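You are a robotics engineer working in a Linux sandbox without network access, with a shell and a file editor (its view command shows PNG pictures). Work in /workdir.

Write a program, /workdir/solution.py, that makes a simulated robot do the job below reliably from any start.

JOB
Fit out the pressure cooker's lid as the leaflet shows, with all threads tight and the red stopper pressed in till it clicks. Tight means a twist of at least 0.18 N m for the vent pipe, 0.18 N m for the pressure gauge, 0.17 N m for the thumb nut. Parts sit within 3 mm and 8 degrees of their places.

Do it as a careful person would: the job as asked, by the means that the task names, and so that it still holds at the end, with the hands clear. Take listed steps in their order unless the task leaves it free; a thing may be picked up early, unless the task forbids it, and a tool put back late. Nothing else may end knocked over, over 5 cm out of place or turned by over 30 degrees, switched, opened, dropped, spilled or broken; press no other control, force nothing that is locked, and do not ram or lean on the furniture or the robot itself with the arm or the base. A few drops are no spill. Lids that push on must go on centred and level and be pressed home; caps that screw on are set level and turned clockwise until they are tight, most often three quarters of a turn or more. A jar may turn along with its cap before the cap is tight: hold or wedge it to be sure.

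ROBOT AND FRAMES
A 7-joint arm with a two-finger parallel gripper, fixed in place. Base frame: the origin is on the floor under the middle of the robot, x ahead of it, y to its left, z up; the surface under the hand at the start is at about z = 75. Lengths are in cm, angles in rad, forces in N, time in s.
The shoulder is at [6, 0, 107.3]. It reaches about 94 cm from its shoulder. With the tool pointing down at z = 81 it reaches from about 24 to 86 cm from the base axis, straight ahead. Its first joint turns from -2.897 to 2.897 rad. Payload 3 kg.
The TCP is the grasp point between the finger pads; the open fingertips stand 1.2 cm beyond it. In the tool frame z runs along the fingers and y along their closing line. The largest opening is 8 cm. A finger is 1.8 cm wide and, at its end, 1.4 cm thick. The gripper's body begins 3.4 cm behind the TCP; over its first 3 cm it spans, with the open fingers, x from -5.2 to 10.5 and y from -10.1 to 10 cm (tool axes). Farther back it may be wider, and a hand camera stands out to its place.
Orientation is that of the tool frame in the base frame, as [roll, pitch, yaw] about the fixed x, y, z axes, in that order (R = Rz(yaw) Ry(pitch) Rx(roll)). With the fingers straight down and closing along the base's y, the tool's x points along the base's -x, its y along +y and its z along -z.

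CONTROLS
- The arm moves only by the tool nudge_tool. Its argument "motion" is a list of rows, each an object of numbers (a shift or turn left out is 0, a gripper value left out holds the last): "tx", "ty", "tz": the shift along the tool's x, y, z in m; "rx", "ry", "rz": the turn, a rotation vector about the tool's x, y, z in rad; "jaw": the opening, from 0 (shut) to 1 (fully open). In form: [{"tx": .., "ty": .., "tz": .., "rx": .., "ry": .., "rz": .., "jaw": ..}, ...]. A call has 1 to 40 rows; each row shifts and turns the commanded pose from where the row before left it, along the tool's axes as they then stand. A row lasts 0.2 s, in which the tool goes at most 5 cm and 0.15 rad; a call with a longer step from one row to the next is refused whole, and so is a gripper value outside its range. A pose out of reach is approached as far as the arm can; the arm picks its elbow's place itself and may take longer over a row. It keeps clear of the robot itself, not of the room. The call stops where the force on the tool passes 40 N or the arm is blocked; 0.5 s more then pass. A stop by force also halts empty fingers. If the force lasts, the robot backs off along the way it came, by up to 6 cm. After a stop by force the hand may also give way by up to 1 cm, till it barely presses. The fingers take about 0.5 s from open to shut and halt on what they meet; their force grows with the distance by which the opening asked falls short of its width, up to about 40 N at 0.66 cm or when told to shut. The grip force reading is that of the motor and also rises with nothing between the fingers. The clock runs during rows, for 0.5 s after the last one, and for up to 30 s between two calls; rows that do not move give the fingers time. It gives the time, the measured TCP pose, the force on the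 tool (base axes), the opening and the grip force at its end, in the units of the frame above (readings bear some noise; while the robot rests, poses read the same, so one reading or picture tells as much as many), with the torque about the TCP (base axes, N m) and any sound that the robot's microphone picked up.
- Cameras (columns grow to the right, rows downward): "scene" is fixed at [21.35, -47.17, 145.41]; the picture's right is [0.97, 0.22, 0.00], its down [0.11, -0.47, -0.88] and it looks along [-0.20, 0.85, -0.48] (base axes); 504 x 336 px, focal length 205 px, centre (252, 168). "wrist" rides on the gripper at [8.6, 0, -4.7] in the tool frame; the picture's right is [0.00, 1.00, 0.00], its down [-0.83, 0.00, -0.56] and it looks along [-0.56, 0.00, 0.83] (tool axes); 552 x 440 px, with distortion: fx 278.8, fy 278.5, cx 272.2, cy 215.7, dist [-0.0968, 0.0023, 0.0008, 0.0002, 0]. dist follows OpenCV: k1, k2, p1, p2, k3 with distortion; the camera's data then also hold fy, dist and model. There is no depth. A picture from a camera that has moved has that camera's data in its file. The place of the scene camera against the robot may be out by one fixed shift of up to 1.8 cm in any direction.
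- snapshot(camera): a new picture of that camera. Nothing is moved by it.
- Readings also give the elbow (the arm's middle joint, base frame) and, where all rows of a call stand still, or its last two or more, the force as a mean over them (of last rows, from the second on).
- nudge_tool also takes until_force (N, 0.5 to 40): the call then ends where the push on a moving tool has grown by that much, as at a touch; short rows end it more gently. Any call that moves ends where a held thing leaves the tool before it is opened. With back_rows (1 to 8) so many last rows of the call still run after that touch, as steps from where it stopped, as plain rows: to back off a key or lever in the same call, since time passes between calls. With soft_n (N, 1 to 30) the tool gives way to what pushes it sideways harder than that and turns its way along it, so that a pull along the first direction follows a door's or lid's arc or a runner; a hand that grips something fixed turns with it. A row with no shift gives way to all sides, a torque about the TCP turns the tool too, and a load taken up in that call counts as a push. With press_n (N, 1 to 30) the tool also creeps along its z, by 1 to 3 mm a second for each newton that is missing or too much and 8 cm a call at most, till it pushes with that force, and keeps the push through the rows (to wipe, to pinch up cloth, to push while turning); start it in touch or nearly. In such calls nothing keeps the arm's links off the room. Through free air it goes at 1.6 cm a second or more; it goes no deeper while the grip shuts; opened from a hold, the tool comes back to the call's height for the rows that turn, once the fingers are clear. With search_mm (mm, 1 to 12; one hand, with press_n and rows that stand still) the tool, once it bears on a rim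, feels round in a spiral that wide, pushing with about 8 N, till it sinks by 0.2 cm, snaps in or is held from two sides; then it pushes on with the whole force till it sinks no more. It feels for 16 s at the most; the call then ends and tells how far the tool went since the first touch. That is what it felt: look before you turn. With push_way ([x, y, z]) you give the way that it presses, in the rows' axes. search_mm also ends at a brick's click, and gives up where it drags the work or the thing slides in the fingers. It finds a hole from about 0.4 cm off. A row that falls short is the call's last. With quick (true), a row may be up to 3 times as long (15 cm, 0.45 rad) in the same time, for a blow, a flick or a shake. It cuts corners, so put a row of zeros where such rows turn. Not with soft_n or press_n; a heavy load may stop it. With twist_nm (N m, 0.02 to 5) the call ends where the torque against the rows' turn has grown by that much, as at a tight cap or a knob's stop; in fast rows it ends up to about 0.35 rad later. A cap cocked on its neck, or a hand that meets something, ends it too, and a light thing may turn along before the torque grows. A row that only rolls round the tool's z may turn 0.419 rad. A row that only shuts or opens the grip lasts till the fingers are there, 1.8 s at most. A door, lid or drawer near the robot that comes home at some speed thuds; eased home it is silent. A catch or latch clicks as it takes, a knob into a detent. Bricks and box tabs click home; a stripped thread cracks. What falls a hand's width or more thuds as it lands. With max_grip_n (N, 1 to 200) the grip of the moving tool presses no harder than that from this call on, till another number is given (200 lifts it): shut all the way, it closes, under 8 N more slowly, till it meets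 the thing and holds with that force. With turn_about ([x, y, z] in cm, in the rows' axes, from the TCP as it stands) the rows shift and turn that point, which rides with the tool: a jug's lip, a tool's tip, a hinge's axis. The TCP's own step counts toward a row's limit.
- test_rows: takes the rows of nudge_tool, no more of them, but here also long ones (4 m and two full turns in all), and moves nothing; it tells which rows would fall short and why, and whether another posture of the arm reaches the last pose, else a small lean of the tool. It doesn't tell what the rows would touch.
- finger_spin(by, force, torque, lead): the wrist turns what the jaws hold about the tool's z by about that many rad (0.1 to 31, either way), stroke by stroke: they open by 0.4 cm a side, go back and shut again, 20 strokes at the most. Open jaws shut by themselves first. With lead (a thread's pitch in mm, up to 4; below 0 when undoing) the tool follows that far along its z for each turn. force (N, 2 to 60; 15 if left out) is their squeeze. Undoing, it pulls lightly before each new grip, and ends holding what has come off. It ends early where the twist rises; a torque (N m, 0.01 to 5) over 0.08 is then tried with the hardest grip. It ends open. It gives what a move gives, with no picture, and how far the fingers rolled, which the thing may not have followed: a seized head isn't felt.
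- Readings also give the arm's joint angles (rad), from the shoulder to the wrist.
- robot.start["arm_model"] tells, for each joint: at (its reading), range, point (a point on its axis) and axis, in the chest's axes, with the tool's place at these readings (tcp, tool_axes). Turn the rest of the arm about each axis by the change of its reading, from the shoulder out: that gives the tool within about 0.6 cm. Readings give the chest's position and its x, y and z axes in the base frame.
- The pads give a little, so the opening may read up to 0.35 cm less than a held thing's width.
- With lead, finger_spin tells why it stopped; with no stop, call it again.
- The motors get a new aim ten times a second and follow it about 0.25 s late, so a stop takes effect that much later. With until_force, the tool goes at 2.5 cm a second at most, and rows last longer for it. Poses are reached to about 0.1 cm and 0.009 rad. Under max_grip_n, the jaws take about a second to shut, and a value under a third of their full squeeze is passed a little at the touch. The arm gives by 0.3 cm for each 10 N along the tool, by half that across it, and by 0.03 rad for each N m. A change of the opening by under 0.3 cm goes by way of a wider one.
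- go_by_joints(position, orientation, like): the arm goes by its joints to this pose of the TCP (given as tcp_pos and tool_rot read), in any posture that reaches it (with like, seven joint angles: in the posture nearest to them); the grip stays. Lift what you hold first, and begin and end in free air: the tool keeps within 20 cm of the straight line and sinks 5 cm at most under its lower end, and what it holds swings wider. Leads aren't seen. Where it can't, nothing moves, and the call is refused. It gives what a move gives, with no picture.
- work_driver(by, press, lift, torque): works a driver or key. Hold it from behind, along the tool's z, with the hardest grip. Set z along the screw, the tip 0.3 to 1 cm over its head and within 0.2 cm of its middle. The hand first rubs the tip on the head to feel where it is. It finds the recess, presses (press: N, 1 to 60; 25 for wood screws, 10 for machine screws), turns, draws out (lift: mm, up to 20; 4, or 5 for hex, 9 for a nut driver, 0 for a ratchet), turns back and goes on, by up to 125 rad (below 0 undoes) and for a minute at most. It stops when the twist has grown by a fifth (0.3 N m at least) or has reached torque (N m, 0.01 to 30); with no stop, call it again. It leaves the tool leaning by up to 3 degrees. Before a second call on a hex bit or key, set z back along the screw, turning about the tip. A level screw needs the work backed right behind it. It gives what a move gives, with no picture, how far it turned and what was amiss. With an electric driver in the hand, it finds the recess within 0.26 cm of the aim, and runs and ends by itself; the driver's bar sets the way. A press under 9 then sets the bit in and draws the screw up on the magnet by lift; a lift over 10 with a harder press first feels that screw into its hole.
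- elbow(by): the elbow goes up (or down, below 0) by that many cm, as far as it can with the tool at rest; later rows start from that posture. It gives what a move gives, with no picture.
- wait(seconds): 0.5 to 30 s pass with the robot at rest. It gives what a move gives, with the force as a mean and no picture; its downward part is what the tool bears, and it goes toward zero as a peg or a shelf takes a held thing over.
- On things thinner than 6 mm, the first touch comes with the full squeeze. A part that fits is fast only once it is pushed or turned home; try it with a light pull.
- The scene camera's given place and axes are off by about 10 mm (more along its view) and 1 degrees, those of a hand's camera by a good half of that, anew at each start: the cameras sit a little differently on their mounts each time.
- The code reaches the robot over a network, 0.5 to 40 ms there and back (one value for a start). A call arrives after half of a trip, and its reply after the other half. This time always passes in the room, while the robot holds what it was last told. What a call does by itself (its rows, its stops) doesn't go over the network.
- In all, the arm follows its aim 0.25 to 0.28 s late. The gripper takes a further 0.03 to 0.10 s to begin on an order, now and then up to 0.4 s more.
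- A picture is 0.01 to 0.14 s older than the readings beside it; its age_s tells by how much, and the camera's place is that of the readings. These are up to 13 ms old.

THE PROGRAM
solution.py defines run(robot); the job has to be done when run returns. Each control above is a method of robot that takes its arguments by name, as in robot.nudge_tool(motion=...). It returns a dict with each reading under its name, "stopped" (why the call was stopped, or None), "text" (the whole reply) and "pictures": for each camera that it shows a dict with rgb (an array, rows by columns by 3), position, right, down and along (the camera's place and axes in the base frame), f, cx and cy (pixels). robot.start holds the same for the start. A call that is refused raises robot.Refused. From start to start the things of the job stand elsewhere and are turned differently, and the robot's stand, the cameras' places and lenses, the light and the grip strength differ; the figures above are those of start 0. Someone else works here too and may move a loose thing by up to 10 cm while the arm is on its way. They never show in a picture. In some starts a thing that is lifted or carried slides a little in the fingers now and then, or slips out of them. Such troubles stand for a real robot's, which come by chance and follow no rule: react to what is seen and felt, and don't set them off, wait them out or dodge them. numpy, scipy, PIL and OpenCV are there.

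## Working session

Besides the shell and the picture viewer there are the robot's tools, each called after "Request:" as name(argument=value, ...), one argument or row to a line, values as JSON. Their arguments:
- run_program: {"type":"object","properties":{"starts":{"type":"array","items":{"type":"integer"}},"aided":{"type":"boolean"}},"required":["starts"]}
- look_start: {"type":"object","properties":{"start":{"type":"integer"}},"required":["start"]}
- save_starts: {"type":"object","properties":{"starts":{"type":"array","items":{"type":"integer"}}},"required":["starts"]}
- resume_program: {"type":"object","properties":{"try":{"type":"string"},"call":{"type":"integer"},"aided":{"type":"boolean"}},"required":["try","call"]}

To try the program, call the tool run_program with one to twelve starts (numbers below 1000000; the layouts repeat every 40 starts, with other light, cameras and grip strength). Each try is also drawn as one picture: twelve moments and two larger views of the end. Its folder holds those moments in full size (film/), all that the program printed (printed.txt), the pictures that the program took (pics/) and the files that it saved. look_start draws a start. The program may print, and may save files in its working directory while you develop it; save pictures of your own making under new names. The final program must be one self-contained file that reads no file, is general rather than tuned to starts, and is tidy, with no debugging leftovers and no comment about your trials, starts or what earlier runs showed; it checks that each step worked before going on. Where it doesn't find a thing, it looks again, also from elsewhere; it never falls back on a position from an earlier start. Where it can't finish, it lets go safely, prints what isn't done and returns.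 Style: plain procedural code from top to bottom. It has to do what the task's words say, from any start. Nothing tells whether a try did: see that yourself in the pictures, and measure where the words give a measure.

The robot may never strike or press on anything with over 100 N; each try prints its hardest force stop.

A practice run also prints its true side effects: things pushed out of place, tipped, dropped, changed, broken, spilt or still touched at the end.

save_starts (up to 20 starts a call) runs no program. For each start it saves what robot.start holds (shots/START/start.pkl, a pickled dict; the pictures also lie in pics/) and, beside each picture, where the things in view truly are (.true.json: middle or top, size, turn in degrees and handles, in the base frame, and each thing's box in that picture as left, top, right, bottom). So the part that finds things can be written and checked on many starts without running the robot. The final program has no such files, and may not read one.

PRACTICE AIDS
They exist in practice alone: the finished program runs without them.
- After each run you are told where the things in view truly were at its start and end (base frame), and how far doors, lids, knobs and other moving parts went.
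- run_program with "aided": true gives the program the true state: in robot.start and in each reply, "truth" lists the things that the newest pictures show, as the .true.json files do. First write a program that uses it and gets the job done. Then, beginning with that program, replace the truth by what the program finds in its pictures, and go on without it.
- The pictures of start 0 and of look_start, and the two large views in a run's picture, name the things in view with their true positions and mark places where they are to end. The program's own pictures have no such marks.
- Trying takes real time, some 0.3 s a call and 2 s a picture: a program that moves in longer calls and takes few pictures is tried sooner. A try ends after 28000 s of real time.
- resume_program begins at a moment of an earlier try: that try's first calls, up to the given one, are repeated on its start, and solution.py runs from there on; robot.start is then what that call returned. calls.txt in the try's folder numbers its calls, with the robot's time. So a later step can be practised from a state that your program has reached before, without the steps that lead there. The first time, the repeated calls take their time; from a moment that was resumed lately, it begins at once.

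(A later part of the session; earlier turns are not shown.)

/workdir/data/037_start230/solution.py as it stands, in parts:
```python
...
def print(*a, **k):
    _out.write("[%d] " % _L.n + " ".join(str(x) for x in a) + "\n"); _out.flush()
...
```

Request:
run_program(
  starts=[234,235,236,237,238,239,240,241,242,243,244,245],
)

```text
start 234: the program ran to its end; ended at 1326 s after 807 calls; force stops 0; side effects: none; picture: runs/038_start234/film.png
truly, at the start (base frame, cm): cooker lid middle [55.2, 33.1, 78.4], turned -45.0 degrees; fibre washer middle [23.2, 51.0, 77.0], turned -40.0 degrees; fibre washer middle [30.1, 45.2, 77.0], turned -40.0 degrees; valve weight middle [18.8, 43.5, 76.5], turned 176.0 degrees; lock pin middle [41.9, 43.2, 76.7], turned -82.0 degrees; heat shield middle [74.6, 10.3, 77.2], turned -45.0 degrees; lid handle middle [82.2, 20.4, 78.3], turned 109.0 degrees; vent pipe middle [37.4, 21.0, 76.9], turned -136.0 degrees; pressure gauge middle [33.7, 59.0, 77.5], turned -66.0 degrees; safety stopper middle [23.3, 56.2, 76.9], turned 40.0 degrees; thumb nut middle [57.1, 4.0, 75.7], turned -149.0 degrees
truly, at the end (base frame, cm): cooker lid middle [55.0, 32.9, 78.4], turned -45.0 degrees; fibre washer middle [54.6, 41.3, 79.5], turned -72.0 degrees; valve weight middle [54.6, 41.4, 83.3], turned 148.0 degrees; lock pin middle [53.5, 24.2, 80.5], turned 124.0 degrees; heat shield middle [54.2, 32.2, 79.2], turned -45.0 degrees; lid handle middle [54.2, 32.2, 82.1], turned 135.0 degrees; vent pipe middle [54.6, 41.4, 81.7], turned -68.0 degrees; pressure gauge middle [63.4, 32.6, 81.5], turned -40.0 degrees; safety stopper middle [46.3, 31.3, 80.0], turned 1.0 degrees; thumb nut middle [58.7,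 27.8, 81.2], turned -69.0 degrees; thumb nut middle [49.9, 36.5, 81.2], turned -53.0 degrees; handle board middle [76.7, 12.4, 76.5], turned -45.0 degrees; cooker lid leaflet middle [84.7, 54.8, 88.3], turned -62.0 degrees; valve board middle [33.8, 56.4, 76.5], turned -40.0 degrees
Done: all parts are seated, the threads are tight and the stopper is home.

start 235: the program ran to its end; ended at 1507 s after 1155 calls; force stops 0; side effects: none; picture: runs/038_start235/film.png
truly, at the start (base frame, cm): cooker lid middle [68.0, -0.5, 78.4], turned -90.0 degrees; fibre washer middle [57.0, 34.0, 77.0], turned -90.0 degrees; fibre washer middle [57.0, 25.0, 77.0], turned -90.0 degrees; valve weight middle [66.1, 43.7, 76.5], turned -157.0 degrees; lock pin middle [88.3, 28.5, 76.6], turned 144.0 degrees; heat shield middle [65.6, -30.5, 77.2], turned -88.0 degrees; lid handle middle [53.6, -23.3, 78.3], turned 17.0 degrees; vent pipe middle [76.1, 25.6, 77.7], turned 11.0 degrees; pressure gauge middle [67.7, 35.5, 77.5], turned 145.0 degrees; safety stopper middle [58.5, 19.7, 76.9], turned -176.0 degrees; thumb nut middle [54.2, -35.1, 76.5], turned 97.0 degrees; thumb nut middle [50.5, -41.7, 75.7], turned 83.0 degrees
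truly, at the end (base frame, cm): cooker lid middle [67.8, -0.6, 78.4], turned -90.0 degrees; fibre washer middle [73.6, 5.6, 79.5], turned -120.0 degrees; valve weight middle [73.7, 5.6, 83.3], turned 167.0 degrees; lock pin middle [60.6, -5.6, 80.5], turned 68.0 degrees; heat shield middle [66.8, -0.6, 79.2], turned -90.0 degrees; lid handle middle [66.8, -0.6, 82.1], turned 90.0 degrees; vent pipe middle [73.6, 5.6, 81.7], turned 79.0 degrees; pressure gauge middle [73.5, -6.8, 81.5], turned 173.0 degrees; safety stopper middle [60.6, 4.4, 80.0], turned 164.0 degrees; thumb nut middle [66.8, 5.6, 81.2], turned -171.0 degrees; thumb nut middle [66.7, -6.8, 81.2], turned 180.0 degrees; cooker lid leaflet middle [100.0, -9.1, 88.3], turned -84.0 degrees; handle board middle [68.6, -30.3, 76.5], turned -88.0 degrees; valve board middle [68.0, 29.5, 76.5], turned -90.0 degrees
Done: all parts are seated, the threads are tight and the stopper is home.

start 236: the program ran to its end; ended at 1523 s after 1118 calls; force stops 0; side effects: none; picture: runs/038_start236/film.png
truly, at the start (base frame, cm): cooker lid middle [47.7, 32.7, 78.4], turned 129.0 degrees; fibre washer middle [19.8, 53.7, 77.0], turned -45.0 degrees; fibre washer middle [26.2, 47.4, 77.0], turned -45.0 degrees; valve weight middle [41.6, 64.4, 77.3], turned 22.0 degrees; lock pin middle [35.4, 72.3, 77.4], turned 137.0 degrees; heat shield middle [71.1, 13.8, 77.2], turned -45.0 degrees; lid handle middle [81.8, 19.2, 78.3], turned 97.0 degrees; vent pipe middle [32.0, 63.6, 77.7], turned 1.0 degrees; pressure gauge middle [30.8, 77.7, 76.7], turned 165.0 degrees; safety stopper middle [33.2, 52.0, 76.9], turned 168.0 degrees; thumb nut middle [61.5, 0.7, 75.7], turned 127.0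 degrees; thumb nut middle [66.3, 9.8, 76.5], turned 67.0 degrees; valve board middle [30.8, 58.3, 76.5], turned -45.0 degrees
truly, at the end (base frame, cm): cooker lid middle [47.5, 32.3, 78.4], turned 128.0 degrees; valve weight middle [46.7, 23.9, 83.3], turned 44.0 degrees; lock pin middle [50.0, 40.7, 80.5], turned 175.0 degrees; heat shield middle [48.2, 33.0, 79.2], turned -52.0 degrees; lid handle middle [48.2, 33.0, 82.1], turned 128.0 degrees; pressure gauge middle [39.1, 33.6, 81.5], turned -159.0 degrees; safety stopper middle [56.2, 32.8, 80.0], turned 144.0 degrees; thumb nut middle [52.1, 28.1, 81.2], turned -152.0 degrees; thumb nut middle [44.4, 37.8, 81.2], turned 155.0 degrees; handle board middle [73.2, 15.9, 76.5], turned -45.0 degrees; valve board middle [30.8, 58.3, 76.5], turned -45.0 degrees; cooker lid leaflet middle [81.1, 53.3, 88.3], turned -60.0 degrees
Done: all parts are seated, the threads are tight and the stopper is home.

start 237: the program ran to its end; ended at 1216 s after 730 calls; force stops 0; side effects: none; picture: runs/038_start237/film.png
truly, at the start (base frame, cm): cooker lid middle [52.1, 36.9, 78.4], turned -47.0 degrees; fibre washer middle [20.7, 52.8, 77.0], turned -43.0 degrees; fibre washer middle [27.3, 46.6, 77.0], turned -43.0 degrees; valve weight middle [24.3, 67.2, 76.5], turned -43.0 degrees; lock pin middle [24.0, 39.8, 76.6], turned 109.0 degrees; heat shield middle [71.8, 15.6, 77.2], turned -45.0 degrees; lid handle middle [76.7, -1.3, 77.5], turned 21.0 degrees; vent pipe middle [28.7, 31.2, 76.9], turned 72.0 degrees; pressure gauge middle [34.2, 50.2, 77.5], turned -88.0 degrees; safety stopper middle [11.8, 50.2, 76.1], turned 100.0 degrees; thumb nut middle [56.6, 9.5, 75.7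], turned 59.0 degrees; thumb nut middle [62.3, 14.9, 76.5], turned -78.0 degrees; handle board middle [73.9, 17.7, 76.5], turned -45.0 degrees
truly, at the end (base frame, cm): cooker lid middle [52.0, 36.8, 78.4], turned -47.0 degrees; fibre washer middle [52.0, 45.2, 79.5], turned -75.0 degrees; valve weight middle [51.9, 45.3, 83.3], turned -74.0 degrees; lock pin middle [50.2, 28.2, 80.5], turned 76.0 degrees; heat shield middle [51.2, 36.1, 79.2], turned -47.0 degrees; lid handle middle [51.2, 36.1, 82.1], turned 133.0 degrees; vent pipe middle [52.0, 45.3, 81.7], turned 158.0 degrees; pressure gauge middle [60.4, 36.2, 81.5], turned -50.0 degrees; safety stopper middle [43.3, 35.5, 80.0], turned 59.0 degrees; thumb nut middle [47.0, 40.6, 81.2], turned 152.0 degrees; thumb nut middle [55.5, 31.6, 81.2], turned -42.0 degrees; valve board middle [31.5, 57.7, 76.5], turned -43.0 degrees; handle board middle [73.9, 17.7, 76.5], turned -45.0 degrees; cooker lid leaflet middle [81.5, 58.7, 88.3], turned -40.0 degrees
Done: all parts are seated, the threads are tight and the stopper is home.

start 238: the program ran to its end; ended at 1694 s after 1336 calls; force stops 0; side effects: none; picture: runs/038_start238/film.png
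truly, at the start (base frame, cm): cooker lid middle [48.4, 40.7, 78.4], turned -45.0 degrees; fibre washer middle [16.3, 57.3, 77.0], turned -45.0 degrees; fibre washer middle [22.6, 50.9, 77.0], turned -45.0 degrees; valve weight middle [6.0, 56.8, 76.5], turned 54.0 degrees; lock pin middle [19.0, 76.2, 76.6], turned 154.0 degrees; heat shield middle [69.1, 16.4, 77.2], turned -40.0 degrees; lid handle middle [79.9, 19.7, 78.3], turned 177.0 degrees; vent pipe middle [29.9, 45.5, 76.3], turned -152.0 degrees; pressure gauge middle [26.9, 69.0, 77.5], turned -104.0 degrees; safety stopper middle [28.3, 32.6, 76.1], turned -36.0 degrees; thumb nut middle [70.8, 35.9, 75.7], turned 35.0 degrees; thumb nut middle [56.4, 5.6, 75.7], turned 124.0 degrees; valve board middle [27.2, 61.9, 76.5], turned -45.0 degrees
truly, at the end (base frame, cm): cooker lid middle [48.0, 40.2, 78.4], turned -46.0 degrees; fibre washer middle [47.9, 48.7, 79.5], turned -87.0 degrees; valve weight middle [48.0, 48.7, 83.3], turned 9.0 degrees; lock pin middle [46.3, 31.6, 80.5], turned 105.0 degrees; heat shield middle [47.3, 39.5, 79.2], turned -46.0 degrees; lid handle middle [47.3, 39.6, 82.1], turned -46.0 degrees; vent pipe middle [47.9, 48.7, 81.7], turned -117.0 degrees; pressure gauge middle [56.5, 39.8, 81.5], turned -78.0 degrees; safety stopper middle [39.4, 38.8, 80.0], turned -47.0 degrees; thumb nut middle [43.0, 44.0, 81.2], turned -27.0 degrees; thumb nut middle [51.6, 35.1, 81.2], turned -162.0 degrees; valve board middle [27.2, 61.9, 76.5], turned -45.0 degrees; cooker lid leaflet middle [75.8, 64.7, 88.3], turned -38.0 degrees; handle board middle [71.1, 18.6, 76.5], turned -40.0 degrees
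Done: all parts are seated, the threads are tight and the stopper is home.

start 239: the program ran to its end; ended at 1878 s after 1107 calls; force stops 0; side effects: none; picture: runs/038_start239/film.png
truly, at the start (base frame, cm): cooker lid middle [41.3, 33.6, 78.4], turned -45.0 degrees; fibre washer middle [9.2, 50.2, 77.0], turned -45.0 degrees; fibre washer middle [15.6, 43.8, 77.0], turned -45.0 degrees; valve weight middle [13.1, 68.7, 76.5], turned 83.0 degrees; lock pin middle [16.5, 50.3, 77.4], turned -55.0 degrees; heat shield middle [60.9, 9.5, 77.2], turned -48.0 degrees; lid handle middle [67.7, 15.5, 78.3], turned -48.0 degrees; vent pipe middle [13.8, 33.9, 76.9], turned -132.0 degrees; pressure gauge middle [-0.4, 58.7, 76.7], turned 112.0 degrees; safety stopper middle [29.8, 48.6, 75.9], turned 16.0 degrees; thumb nut middle [30.5, 15.9, 75.7], turned 5.0 degrees; thumb nut middle [48.4, 9.0, 76.5], turned 156.0 degrees; handle board middle [63.2, 11.5, 76.5], turned -48.0 degrees
truly, at the end (base frame, cm): cooker lid middle [40.8, 32.9, 78.4], turned -47.0 degrees; fibre washer middle [40.8, 41.4, 79.5], turned -68.0 degrees; valve weight middle [40.7, 41.4, 83.3], turned 54.0 degrees; lock pin middle [38.9, 24.4, 80.5], turned -103.0 degrees; heat shield middle [40.0, 32.3, 79.2], turned -47.0 degrees; lid handle middle [40.0, 32.3, 82.1], turned -47.0 degrees; vent pipe middle [40.8, 41.4, 81.7], turned 171.0 degrees; pressure gauge middle [49.2, 32.3, 81.5], turned 107.0 degrees; safety stopper middle [32.1, 31.7, 80.0], turned 151.0 degrees; thumb nut middle [35.8, 36.8, 81.2], turned 133.0 degrees; thumb nut middle [44.2, 27.7, 81.2], turned -140.0 degrees; valve board middle [20.1, 54.8, 76.5], turned -45.0 degrees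; handle board middle [63.1, 11.5, 76.5], turned -49.0 degrees; cooker lid leaflet middle [66.0, 60.5, 88.3], turned -40.0 degrees
Done: all parts are seated, the threads are tight and the stopper is home.

start 240: the program ran to its end; ended at 1346 s after 815 calls; force stops 0; side effects: none; picture: runs/038_start240/film.png
truly, at the start (base frame, cm): cooker lid middle [52.4, 37.8, 78.4], turned -47.0 degrees; fibre washer middle [19.8, 53.7, 77.0], turned -45.0 degrees; fibre washer middle [26.2, 47.4, 77.0], turned -45.0 degrees; valve weight middle [30.1, 54.3, 77.3], turned -41.0 degrees; lock pin middle [38.3, 70.2, 77.7], turned 61.0 degrees; heat shield middle [74.3, 13.1, 77.2], turned -52.0 degrees; lid handle middle [86.9, 16.1, 78.3], turned -82.0 degrees; vent pipe middle [29.8, 78.0, 76.9], turned -65.0 degrees; pressure gauge middle [15.0, 61.1, 76.7], turned 77.0 degrees; safety stopper middle [17.4, 71.0, 76.1], turned -144.0 degrees; thumb nut middle [66.7, -3.2, 75.7], turned 132.0 degrees; thumb nut middle [45.4, 16.4, 75.7], turned 58.0 degrees; valve board middle [30.8, 58.3, 76.5], turned -45.0 degrees
truly, at the end (base frame, cm): cooker lid middle [52.4, 37.7, 78.4], turned -47.0 degrees; fibre washer middle [52.4, 46.1, 79.5], turned -82.0 degrees; valve weight middle [52.4, 46.2, 83.3], turned -64.0 degrees; lock pin middle [50.5, 29.2, 80.5], turned 11.0 degrees; heat shield middle [51.6, 37.0, 79.2], turned -47.0 degrees; lid handle middle [51.7, 37.0, 82.1], turned -47.0 degrees; vent pipe middle [52.4, 46.2, 81.7], turned -13.0 degrees; pressure gauge middle [60.9, 37.1, 81.5], turned 88.0 degrees; safety stopper middle [43.7, 36.5, 80.0], turned 178.0 degrees; thumb nut middle [55.9, 32.5, 81.2], turned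 -134.0 degrees; thumb nut middle [47.4, 41.6, 81.2], turned 135.0 degrees; cooker lid leaflet middle [70.6, 67.6, 88.3], turned -46.0 degrees; valve board middle [30.8, 58.4, 76.5], turned -45.0 degrees; handle board middle [76.6, 15.0, 76.5], turned -52.0 degrees
Done: all parts are seated, the threads are tight and the stopper is home.

start 241: the program ran to its end; ended at 1391 s after 910 calls; force stops 0; side effects: none; picture: runs/038_start241/film.png
truly, at the start (base frame, cm): cooker lid middle [35.3, 43.3, 78.4], turned -47.0 degrees; fibre washer middle [6.1, 61.8, 77.0], turned -46.0 degrees; fibre washer middle [12.3, 55.3, 77.0], turned -46.0 degrees; valve weight middle [2.7, 65.5, 77.3], turned -124.0 degrees; lock pin middle [24.0, 76.7, 77.4], turned -12.0 degrees; heat shield middle [61.2, 18.2, 77.2], turned -44.0 degrees; lid handle middle [69.4, 23.5, 78.3], turned -88.0 degrees; vent pipe middle [-3.3, 58.3, 76.9], turned -132.0 degrees; pressure gauge middle [16.4, 64.3, 77.5], turned -165.0 degrees; safety stopper middle [18.5, 84.0, 75.9], turned 128.0 degrees; thumb nut middle [54.0, 30.9, 75.7], turned 143.0 degrees; thumb nut middle [50.7, 4.3, 75.7], turned 91.0 degrees; valve board middle [17.1, 66.1, 76.5], turned -46.0 degrees
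truly, at the end (base frame, cm): cooker lid middle [35.2, 43.3, 78.4], turned -47.0 degrees; fibre washer middle [35.2, 51.9, 79.5], turned -40.0 degrees; valve weight middle [35.3, 51.8, 83.3], turned -152.0 degrees; lock pin middle [33.3, 34.8, 80.5], turned 31.0 degrees; heat shield middle [34.5, 42.6, 79.2], turned -47.0 degrees; lid handle middle [34.5, 42.7, 82.1], turned -47.0 degrees; vent pipe middle [35.3, 51.8, 81.7], turned -77.0 degrees; pressure gauge middle [43.7, 42.7, 81.5], turned -135.0 degrees; safety stopper middle [26.5, 42.2, 80.0], turned -179.0 degrees; thumb nut middle [30.3, 47.2, 81.2], turned 140.0 degrees; thumb nut middle [38.7, 38.1, 81.2], turned -177.0 degrees; valve board middle [17.1, 66.1, 76.5], turned -46.0 degrees; cooker lid leaflet middle [68.1, 64.5, 88.3], turned -37.0 degrees; handle board middle [63.3, 20.4, 76.5], turned -44.0 degrees
Done: all parts are seated, the threads are tight and the stopper is home.

start 242: the program ran to its end; ended at 1289 s after 782 calls; force stops 0; side effects: none; picture: runs/038_start242/film.png
truly, at the start (base frame, cm): cooker lid middle [45.8, 32.4, 78.4], turned -45.0 degrees; fibre washer middle [16.3, 50.2, 77.0], turned -45.0 degrees; fibre washer middle [22.6, 43.8, 77.0], turned -45.0 degrees; valve weight middle [21.7, 64.8, 77.0], turned 78.0 degrees; lock pin middle [43.2, 62.7, 76.6], turned 51.0 degrees; heat shield middle [69.7, 10.9, 77.2], turned -33.0 degrees; lid handle middle [78.3, 14.9, 78.3], turned 121.0 degrees; vent pipe middle [15.2, 56.8, 77.7], turned -165.0 degrees; pressure gauge middle [38.8, 56.6, 77.5], turned 44.0 degrees; safety stopper middle [29.1, 46.0, 76.9], turned -28.0 degrees; thumb nut middle [68.7, 23.8, 76.5],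 turned 90.0 degrees; thumb nut middle [64.9, -1.0, 76.2], turned -132.0 degrees; valve board middle [27.2, 54.8, 76.5], turned -45.0 degrees
truly, at the end (base frame, cm): cooker lid middle [45.5, 32.2, 78.4], turned -46.0 degrees; fibre washer middle [45.3, 40.7, 79.5], turned -74.0 degrees; valve weight middle [45.3, 40.8, 83.3], turned 34.0 degrees; lock pin middle [43.9, 23.6, 80.5], turned 95.0 degrees; heat shield middle [44.7, 31.6, 79.2], turned 135.0 degrees; lid handle middle [44.7, 31.6, 82.1], turned 135.0 degrees; vent pipe middle [45.3, 40.7, 81.7], turned -140.0 degrees; pressure gauge middle [54.0, 31.8, 81.5], turned 104.0 degrees; safety stopper middle [36.9, 30.8, 80.0], turned -48.0 degrees; thumb nut middle [49.1, 27.1, 81.2], turned 151.0 degrees; thumb nut middle [40.5, 36.0, 81.2], turned 136.0 degrees; valve board middle [27.2, 54.8, 76.5], turned -45.0 degrees; cooker lid leaflet middle [65.0, 63.7, 88.3], turned -34.0 degrees; handle board middle [71.3, 13.4, 76.5], turned -33.0 degrees
Done: all parts are seated, the threads are tight and the stopper is home.

start 243: the program ran to its end; ended at 1399 s after 1005 calls; force stops 0; side effects: none; picture: runs/038_start243/film.png
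truly, at the start (base frame, cm): cooker lid middle [41.4, 47.7, 78.4], turned -45.0 degrees; fibre washer middle [10.3, 65.1, 77.0], turned -47.0 degrees; fibre washer middle [16.4, 58.5, 77.0], turned -47.0 degrees; valve weight middle [14.3, 77.5, 77.0], turned -168.0 degrees; lock pin middle [24.2, 81.7, 77.4], turned -123.0 degrees; heat shield middle [59.5, 25.0, 77.2], turned -44.0 degrees; lid handle middle [65.7, 31.5, 78.3], turned -44.0 degrees; vent pipe middle [20.0, 69.5, 77.7], turned 119.0 degrees; pressure gauge middle [-0.2, 65.6, 76.7], turned 162.0 degrees; safety stopper middle [10.5, 71.0, 76.9], turned 120.0 degrees; thumb nut middle [42.5, 19.2, 75.7], turned 6.0 degrees; thumb nut middle [59.6, 8.6, 75.7], turned 107.0 degrees; handle board middle [61.6, 27.2, 76.5], turned -44.0 degrees
truly, at the end (base frame, cm): cooker lid middle [41.4, 47.6, 78.4], turned -45.0 degrees; fibre washer middle [41.1, 56.0, 79.5], turned -77.0 degrees; valve weight middle [41.2, 56.0, 83.3], turned 146.0 degrees; lock pin middle [39.8, 39.0, 80.5], turned -124.0 degrees; heat shield middle [40.6, 47.0, 79.2], turned -45.0 degrees; lid handle middle [40.6, 46.9, 82.1], turned -45.0 degrees; vent pipe middle [41.1, 56.1, 81.7], turned 159.0 degrees; pressure gauge middle [49.8, 47.3, 81.5], turned 177.0 degrees; safety stopper middle [32.7, 46.1, 80.0], turned 90.0 degrees; thumb nut middle [45.0, 42.5, 81.2], turned 77.0 degrees; thumb nut middle [36.3, 51.3, 81.2], turned 141.0 degrees; cooker lid leaflet middle [65.2, 69.9, 88.3], turned -56.0 degrees; handle board middle [61.6, 27.2, 76.5], turned -44.0 degrees; valve board middle [21.4, 69.2, 76.5], turned -47.0 degrees
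Done: all parts are seated, the threads are tight and the stopper is home.

start 244: the program ran to its end; ended at 1435 s after 822 calls; force stops 0; side effects: none; picture: runs/038_start244/film.png
truly, at the start (base frame, cm): cooker lid middle [50.1, 40.0, 78.4], turned -45.0 degrees; fibre washer middle [16.9, 59.0, 77.0], turned -40.0 degrees; fibre washer middle [23.7, 53.2, 77.0], turned -40.0 degrees; valve weight middle [15.0, 48.5, 76.5], turned -30.0 degrees; lock pin middle [28.6, 69.8, 77.4], turned 153.0 degrees; heat shield middle [67.5, 17.3, 77.2], turned -45.0 degrees; lid handle middle [72.2, 2.2, 77.5], turned 21.0 degrees; vent pipe middle [29.7, 52.3, 77.7], turned 93.0 degrees; pressure gauge middle [4.0, 61.7, 76.7], turned 25.0 degrees; safety stopper middle [31.7, 76.3, 76.9], turned -47.0 degrees; thumb nut middle [70.9, 31.5, 76.5], turned 7.0 degrees; thumb nut middle [38.9, 23.0, 75.7], turned -101.0 degrees; valve board middle [27.4, 64.5, 76.5], turned -40.0 degrees
truly, at the end (base frame, cm): cooker lid middle [50.0, 39.9, 78.4], turned -45.0 degrees; fibre washer middle [49.7, 48.4, 79.5], turned -71.0 degrees; valve weight middle [49.7, 48.4, 83.3], turned -64.0 degrees; lock pin middle [48.5, 31.3, 80.5], turned 114.0 degrees; heat shield middle [49.3, 39.3, 79.2], turned -45.0 degrees; lid handle middle [49.3, 39.3, 82.1], turned -45.0 degrees; vent pipe middle [49.7, 48.4, 81.7], turned 137.0 degrees; pressure gauge middle [58.5, 39.7, 81.5], turned 34.0 degrees; safety stopper middle [41.4, 38.4, 80.0], turned -27.0 degrees; thumb nut middle [53.7, 34.9, 81.2], turned 74.0 degrees; thumb nut middle [44.9, 43.6, 81.2], turned 120.0 degrees; handle board middle [69.6, 19.4, 76.5], turned -45.0 degrees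; cooker lid leaflet middle [70.0, 69.1, 88.3], turned -61.0 degrees; valve board middle [27.4, 64.5, 76.5], turned -40.0 degrees
Done: all parts are seated, the threads are tight and the stopper is home.

start 245: the program ran to its end; ended at 1631 s after 1118 calls; force stops 0; side effects: none; picture: runs/038_start245/film.png
truly, at the start (base frame, cm): cooker lid middle [46.3, 40.8, 78.4], turned -44.0 degrees; fibre washer middle [16.3, 57.3, 77.0], turned -45.0 degrees; fibre washer middle [22.6, 50.9, 77.0], turned -45.0 degrees; valve weight middle [16.5, 70.0, 76.6], turned 42.0 degrees; lock pin middle [40.8, 81.2, 75.8], turned 127.0 degrees; heat shield middle [67.5, 17.3, 77.2], turned -45.0 degrees; lid handle middle [79.3, 18.0, 78.3], turned 153.0 degrees; vent pipe middle [9.8, 60.5, 77.3], turned 59.0 degrees; pressure gauge middle [43.4, 76.8, 76.7], turned -62.0 degrees; safety stopper middle [20.5, 42.9, 76.1], turned -157.0 degrees; thumb nut middle [71.0, 1.5, 75.7], turned -170.0 degrees; thumb nut middle [64.1, 29.3, 76.1], turned -17.0 degrees; valve board middle [27.2, 61.9, 76.5], turned -45.0 degrees
truly, at the end (base frame, cm): cooker lid middle [46.2, 41.0, 78.4], turned -44.0 degrees; fibre washer middle [45.8, 49.5, 79.5], turned 30.0 degrees; valve weight middle [45.8, 49.6, 83.3], turned 80.0 degrees; lock pin middle [44.8, 32.4, 80.5], turned -4.0 degrees; heat shield middle [45.5, 40.4, 79.2], turned -44.0 degrees; lid handle middle [45.5, 40.4, 82.1], turned 136.0 degrees; vent pipe middle [45.8, 49.5, 81.7], turned 95.0 degrees; pressure gauge middle [54.7, 40.8, 81.5], turned 15.0 degrees; safety stopper middle [37.6, 39.4, 80.0], turned 177.0 degrees; thumb nut middle [49.9, 36.0, 81.2], turned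 -128.0 degrees; thumb nut middle [41.1, 44.6, 81.2], turned -11.0 degrees; valve board middle [27.3, 61.9, 76.5], turned -45.0 degrees; cooker lid leaflet middle [74.3, 63.5, 88.3], turned -60.0 degrees; handle board middle [69.7, 19.4, 76.5], turned -45.0 degrees
Done: all parts are seated, the threads are tight and the stopper is home.
```

```bash
cd /workdir; cp -rn runs/038_* data/ 2>/dev/null; md5sum solution.py; ls runs/038_start239 runs/038_start239/film; head -5 runs/038_start239/calls.txt; for d in runs/038_*; do echo "$d snapshots $(grep -c snapshot $d/calls.txt) $(cut -d' ' -f4- $d/calls.txt | sort | uniq -c | sort -rn | awk '{printf "%s %s; ", $1,$2}') | $(cat $d/printed.txt | head -3)"; done
cat > v/endcheck.py <<'EOF'
import numpy as np
E={234:((55.0,32.9,-45),dict(weight=(54.6,41.4),pin=(53.5,24.2),shield=(54.2,32.2),handle=(54.2,32.2),pipe=(54.6,41.4),gauge=(63.4,32.6),stopper=(46.3,31.3),n1=(58.7,27.8),n2=(49.9,36.5))),
235:((67.8,-0.6,-90),dict(weight=(73.7,5.6),pin=(60.6,-5.6),shield=(66.8,-0.6),handle=(66.8,-0.6),pipe=(73.6,5.6),gauge=(73.5,-6.8),stopper=(60.6,4.4),n1=(66.8,5.6),n2=(66.7,-6.8))),
236:((47.5,32.3,128),dict(weight=(46.7,23.9),pin=(50.0,40.7),shield=(48.2,33.0),handle=(48.2,33.0),gauge=(39.1,33.6),stopper=(56.2,32.8),n1=(52.1,28.1),n2=(44.4,37.8))),
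237:((52.0,36.8,-47),dict(weight=(51.9,45.3),pin=(50.2,28.2),shield=(51.2,36.1),handle=(51.2,36.1),pipe=(52.0,45.3),gauge=(60.4,36.2),stopper=(43.3,35.5),n1=(47.0,40.6),n2=(55.5,31.6))),
238:((48.0,40.2,-46),dict(weight=(48.0,48.7),pin=(46.3,31.6),shield=(47.3,39.5),handle=(47.3,39.6),pipe=(47.9,48.7),gauge=(56.5,39.8),stopper=(39.4,38.8),n1=(43.0,44.0),n2=(51.6,35.1))),
239:((40.8,32.9,-47),dict(weight=(40.7,41.4),pin=(38.9,24.4),shield=(40.0,32.3),handle=(40.0,32.3),pipe=(40.8,41.4),gauge=(49.2,32.3),stopper=(32.1,31.7),n1=(35.8,36.8),n2=(44.2,27.7))),
240:((52.4,37.7,-47),dict(weight=(52.4,46.2),pin=(50.5,29.2),shield=(51.6,37.0),handle=(51.7,37.0),pipe=(52.4,46.2),gauge=(60.9,37.1),stopper=(43.7,36.5),n1=(55.9,32.5),n2=(47.4,41.6))),
241:((35.2,43.3,-47),dict(weight=(35.3,51.8),pin=(33.3,34.8),shield=(34.5,42.6),handle=(34.5,42.7),pipe=(35.3,51.8),gauge=(43.7,42.7),stopper=(26.5,42.2),n1=(30.3,47.2),n2=(38.7,38.1))),
242:((45.5,32.2,-46),dict(weight=(45.3,40.8),pin=(43.9,23.6),shield=(44.7,31.6),handle=(44.7,31.6),pipe=(45.3,40.7),gauge=(54.0,31.8),stopper=(36.9,30.8),n1=(49.1,27.1),n2=(40.5,36.0))),
243:((41.4,47.6,-45),dict(weight=(41.2,56.0),pin=(39.8,39.0),shield=(40.6,47.0),handle=(40.6,46.9),pipe=(41.1,56.1),gauge=(49.8,47.3),stopper=(32.7,46.1),n1=(45.0,42.5),n2=(36.3,51.3))),
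244:((50.0,39.9,-45),dict(weight=(49.7,48.4),pin=(48.5,31.3),shield=(49.3,39.3),handle=(49.3,39.3),pipe=(49.7,48.4),gauge=(58.5,39.7),stopper=(41.4,38.4),n1=(53.7,34.9),n2=(44.9,43.6))),
245:((46.2,41.0,-44),dict(weight=(45.8,49.6),pin=(44.8,32.4),shield=(45.5,40.4),handle=(45.5,40.4),pipe=(45.8,49.5),gauge=(54.7,40.8),stopper=(37.6,39.4),n1=(49.9,36.0),n2=(41.1,44.6)))}
S=dict(weight=[(-6.2,5.8)],pipe=[(-6.2,5.8)],gauge=[(6.2,5.8)],stopper=[(-5,-7.2)],pin=[(5,-7.2)],shield=[(0,-1)],handle=[(0,-1)],n1=[(-6.2,-1),(6.2,-1)],n2=[(-6.2,-1),(6.2,-1)])
for s,((x,y,a),P) in E.items():
    c,si=np.cos(np.radians(a)),np.sin(np.radians(a));R=np.array([[c,-si],[si,c]])
    e={k:min(np.linalg.norm((np.array(p)-[x,y])@R-q) for q in S[k]) for k,p in P.items()}
    print(s,'worst %.2f cm'%max(e.values()),max(e,key=e.get))
EOF
python v/endcheck.py
```

```text
be3173ee97f8f55713f782c7b0ba4907  solution.py
runs/038_start239:
calls.txt
film
film.png
pics
printed.txt
solution.py

runs/038_start239/film:
00_0s.png
01_41s.png
02_125s.png
03_185s.png
04_312s.png
05_441s.png
06_681s.png
07_935s.png
08_1152s.png
09_1357s.png
10_1671s.png
11_1878s.png
1 2.8 s nudge_tool
2 3.8 s wait
3 3.8 s snapshot
4 7.8 s nudge_tool
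5 8.8 s wait
runs/038_start234 snapshots 116 554 nudge_tool; 116 wait; 116 snapshot; 21 elbow;  | Done: all parts are seated, the threads are tight and the stopper is home.
runs/038_start235 snapshots 106 926 nudge_tool; 106 wait; 106 snapshot; 17 elbow;  | Done: all parts are seated, the threads are tight and the stopper is home.
runs/038_start236 snapshots 116 873 nudge_tool; 116 wait; 116 snapshot; 13 elbow;  | Done: all parts are seated, the threads are tight and the stopper is home.
runs/038_start237 snapshots 114 484 nudge_tool; 114 wait; 114 snapshot; 18 elbow;  | Done: all parts are seated, the threads are tight and the stopper is home.
runs/038_start238 snapshots 110 1098 nudge_tool; 110 wait; 110 snapshot; 18 elbow;  | Done: all parts are seated, the threads are tight and the stopper is home.
runs/038_start239 snapshots 170 739 nudge_tool; 172 wait; 170 snapshot; 26 elbow;  | Done: all parts are seated, the threads are tight and the stopper is home.
runs/038_start240 snapshots 128 535 nudge_tool; 129 wait; 128 snapshot; 23 elbow;  | Done: all parts are seated, the threads are tight and the stopper is home.
runs/038_start241 snapshots 122 645 nudge_tool; 123 wait; 122 snapshot; 20 elbow;  | Done: all parts are seated, the threads are tight and the stopper is home.
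runs/038_start242 snapshots 107 542 nudge_tool; 107 wait; 107 snapshot; 26 elbow;  | Done: all parts are seated, the threads are tight and the stopper is home.
runs/038_start243 snapshots 105 780 nudge_tool; 105 wait; 105 snapshot; 15 elbow;  | Done: all parts are seated, the threads are tight and the stopper is home.
runs/038_start244 snapshots 134 529 nudge_tool; 136 wait; 134 snapshot; 23 elbow;  | Done: all parts are seated, the threads are tight and the stopper is home.
runs/038_start245 snapshots 134 821 nudge_tool; 136 wait; 134 snapshot; 27 elbow;  | Done: all parts are seated, the threads are tight and the stopper is home.
234 worst 0.12 cm weight
235 worst 0.10 cm weight
236 worst 0.12 cm shield
237 worst 0.11 cm weight
238 worst 0.14 cm weight
239 worst 0.11 cm weight
240 worst 0.08 cm pin
241 worst 0.16 cm stopper
242 worst 0.13 cm weight
243 worst 0.14 cm shield
244 worst 0.11 cm shield
245 worst 0.12 cm weight
```

View /workdir/runs/038_start239/film.png

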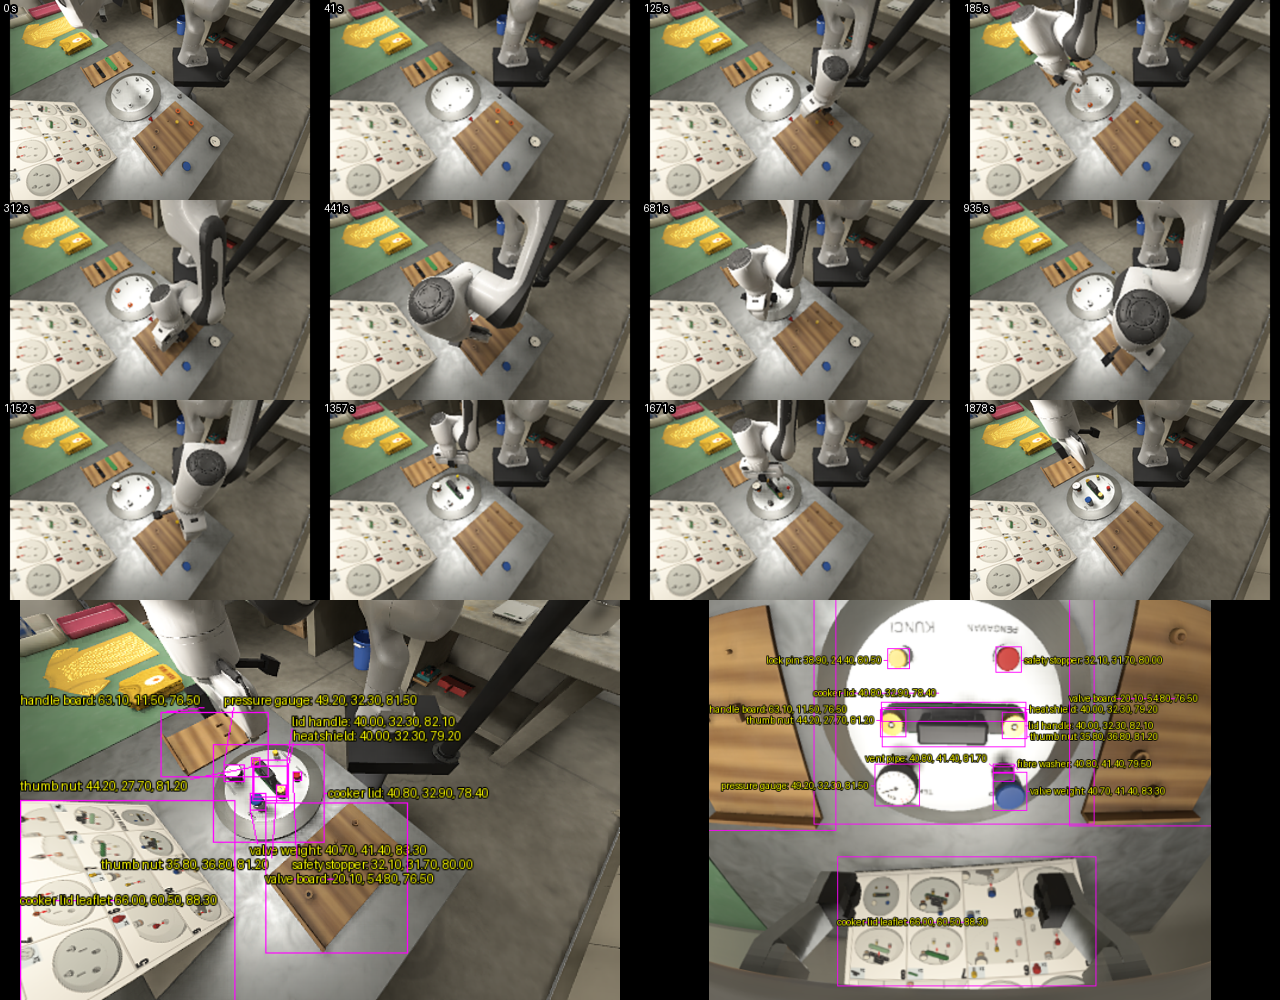

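```bash
cd /workdir; cat > v/slips.py <<'EOF'
import glob,cv2,numpy as np
tiles=[]
for d in sorted(glob.glob('runs/038_*')):
    C=[l.split() for l in open(d+'/calls.txt')];names=[c[-1] for c in C]
    pics=sorted(glob.glob(d+'/pics/*_wrist.png'),key=lambda f:int(f.split('/')[-1].split('_')[0]))
    off=len(pics)-names.count('snapshot')
    for i,n in enumerate(names):
        if n=='wait' and names[i+1]!='snapshot':
            k=names[:i].count('snapshot')+off
            print(d,C[i],names[i+1:i+4])
            im=cv2.resize(cv2.imread(pics[k]),(414,330));cv2.putText(im,f'{d[-3:]} t={C[i][1]}',(5,22),0,.7,(0,255,255),2);tiles.append(im)
while len(tiles)%4: tiles.append(0*tiles[0])
cv2.imwrite('v/slips.png',np.vstack([np.hstack(tiles[i:i+4]) for i in range(0,len(tiles),4)]))
EOF
python v/slips.py
```

```text
runs/038_start239 ['130', '225.1', 's', 'wait'] ['nudge_tool', 'elbow', 'wait']
runs/038_start239 ['255', '463.7', 's', 'wait'] ['nudge_tool', 'nudge_tool', 'nudge_tool']
runs/038_start240 ['446', '708.9', 's', 'wait'] ['nudge_tool', 'wait', 'snapshot']
runs/038_start241 ['563', '848.2', 's', 'wait'] ['nudge_tool', 'wait', 'snapshot']
runs/038_start244 ['421', '698.5', 's', 'wait'] ['nudge_tool', 'wait', 'snapshot']
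runs/038_start244 ['505', '885.9', 's', 'wait'] ['nudge_tool', 'elbow', 'wait']
runs/038_start245 ['69', '129.2', 's', 'wait'] ['nudge_tool', 'wait', 'snapshot']
runs/038_start245 ['773', '1212.6', 's', 'wait'] ['nudge_tool', 'wait', 'snapshot']
```

View /workdir/v/slips.png

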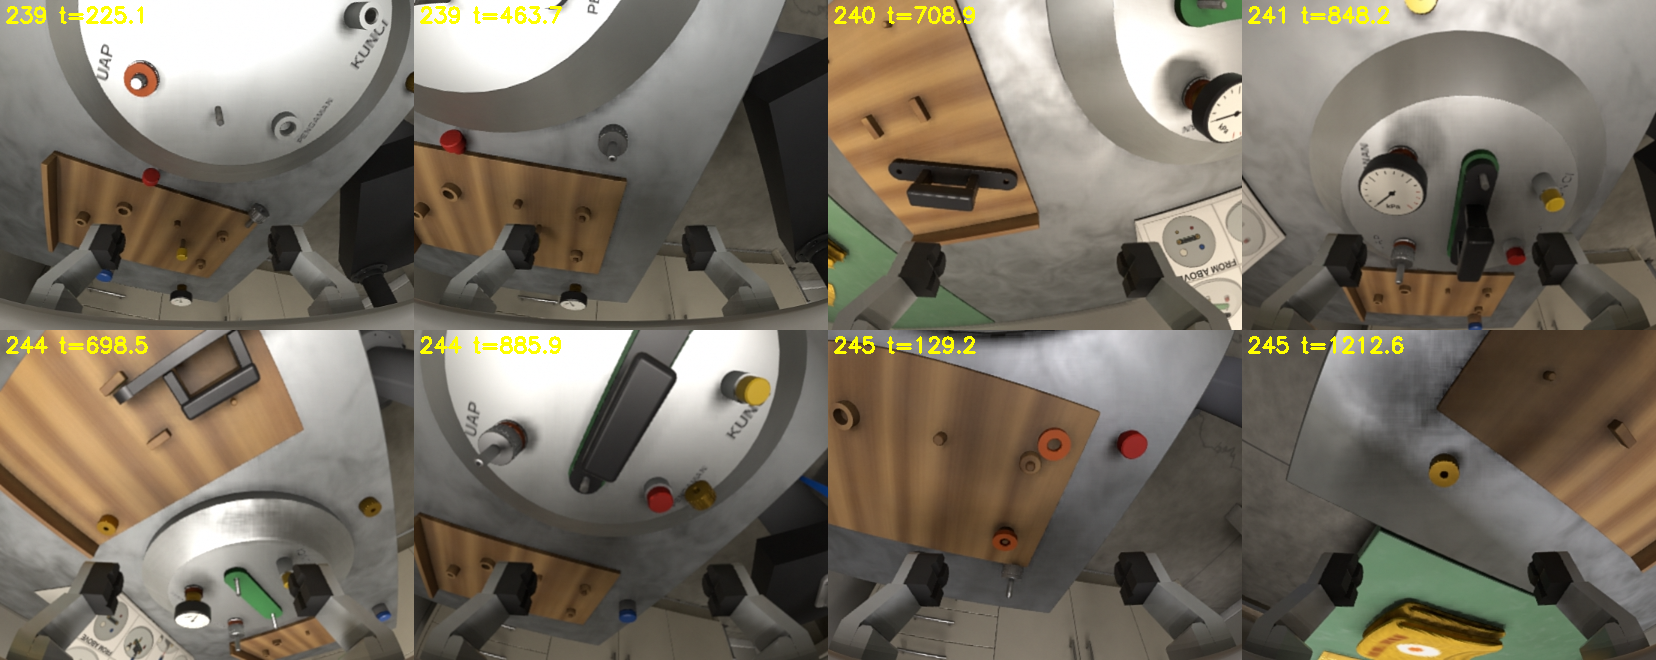

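View /workdir/runs/038_start236/film.png

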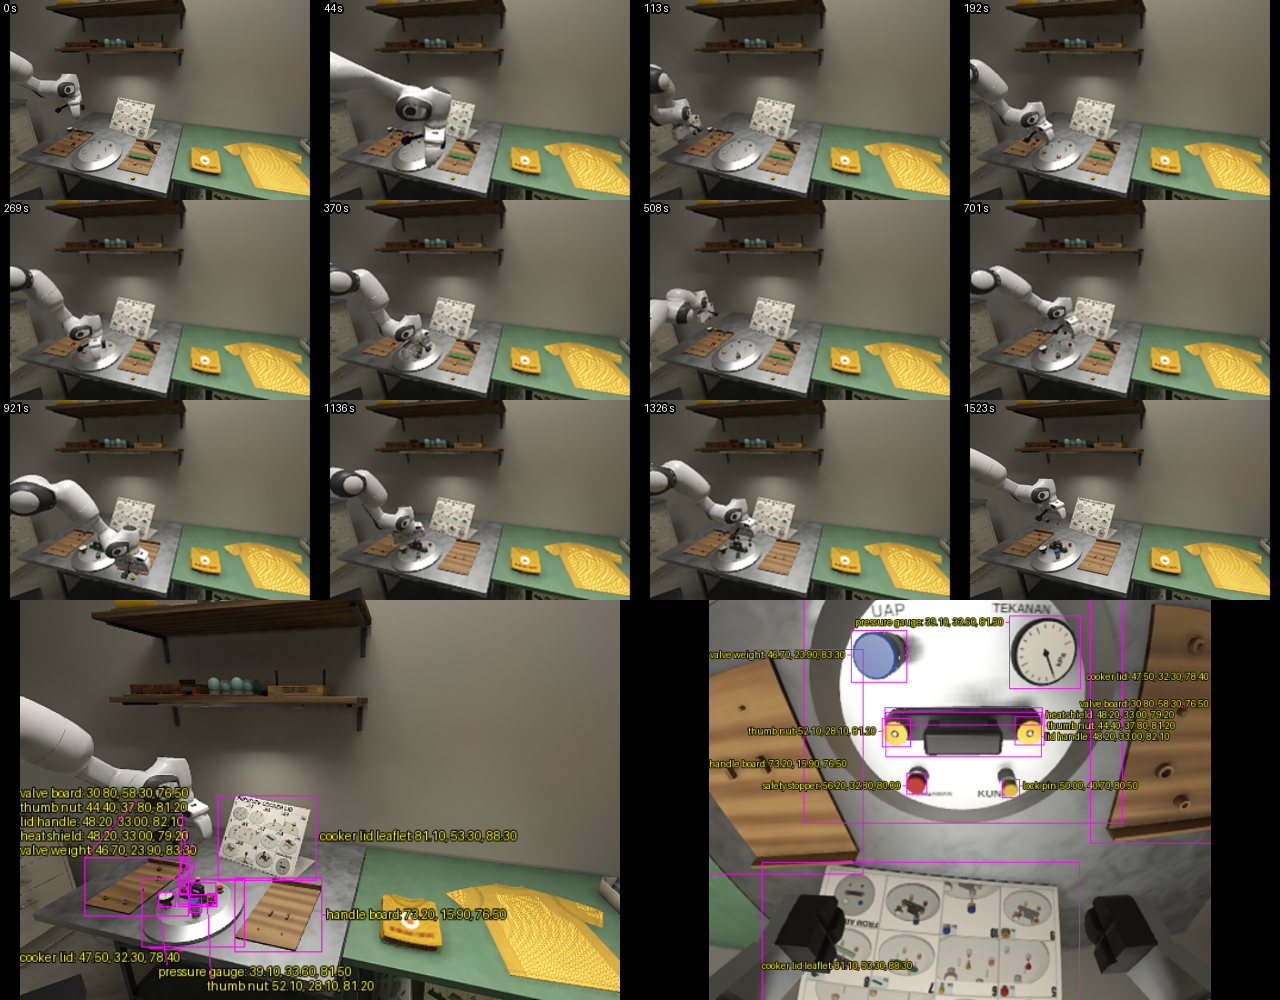

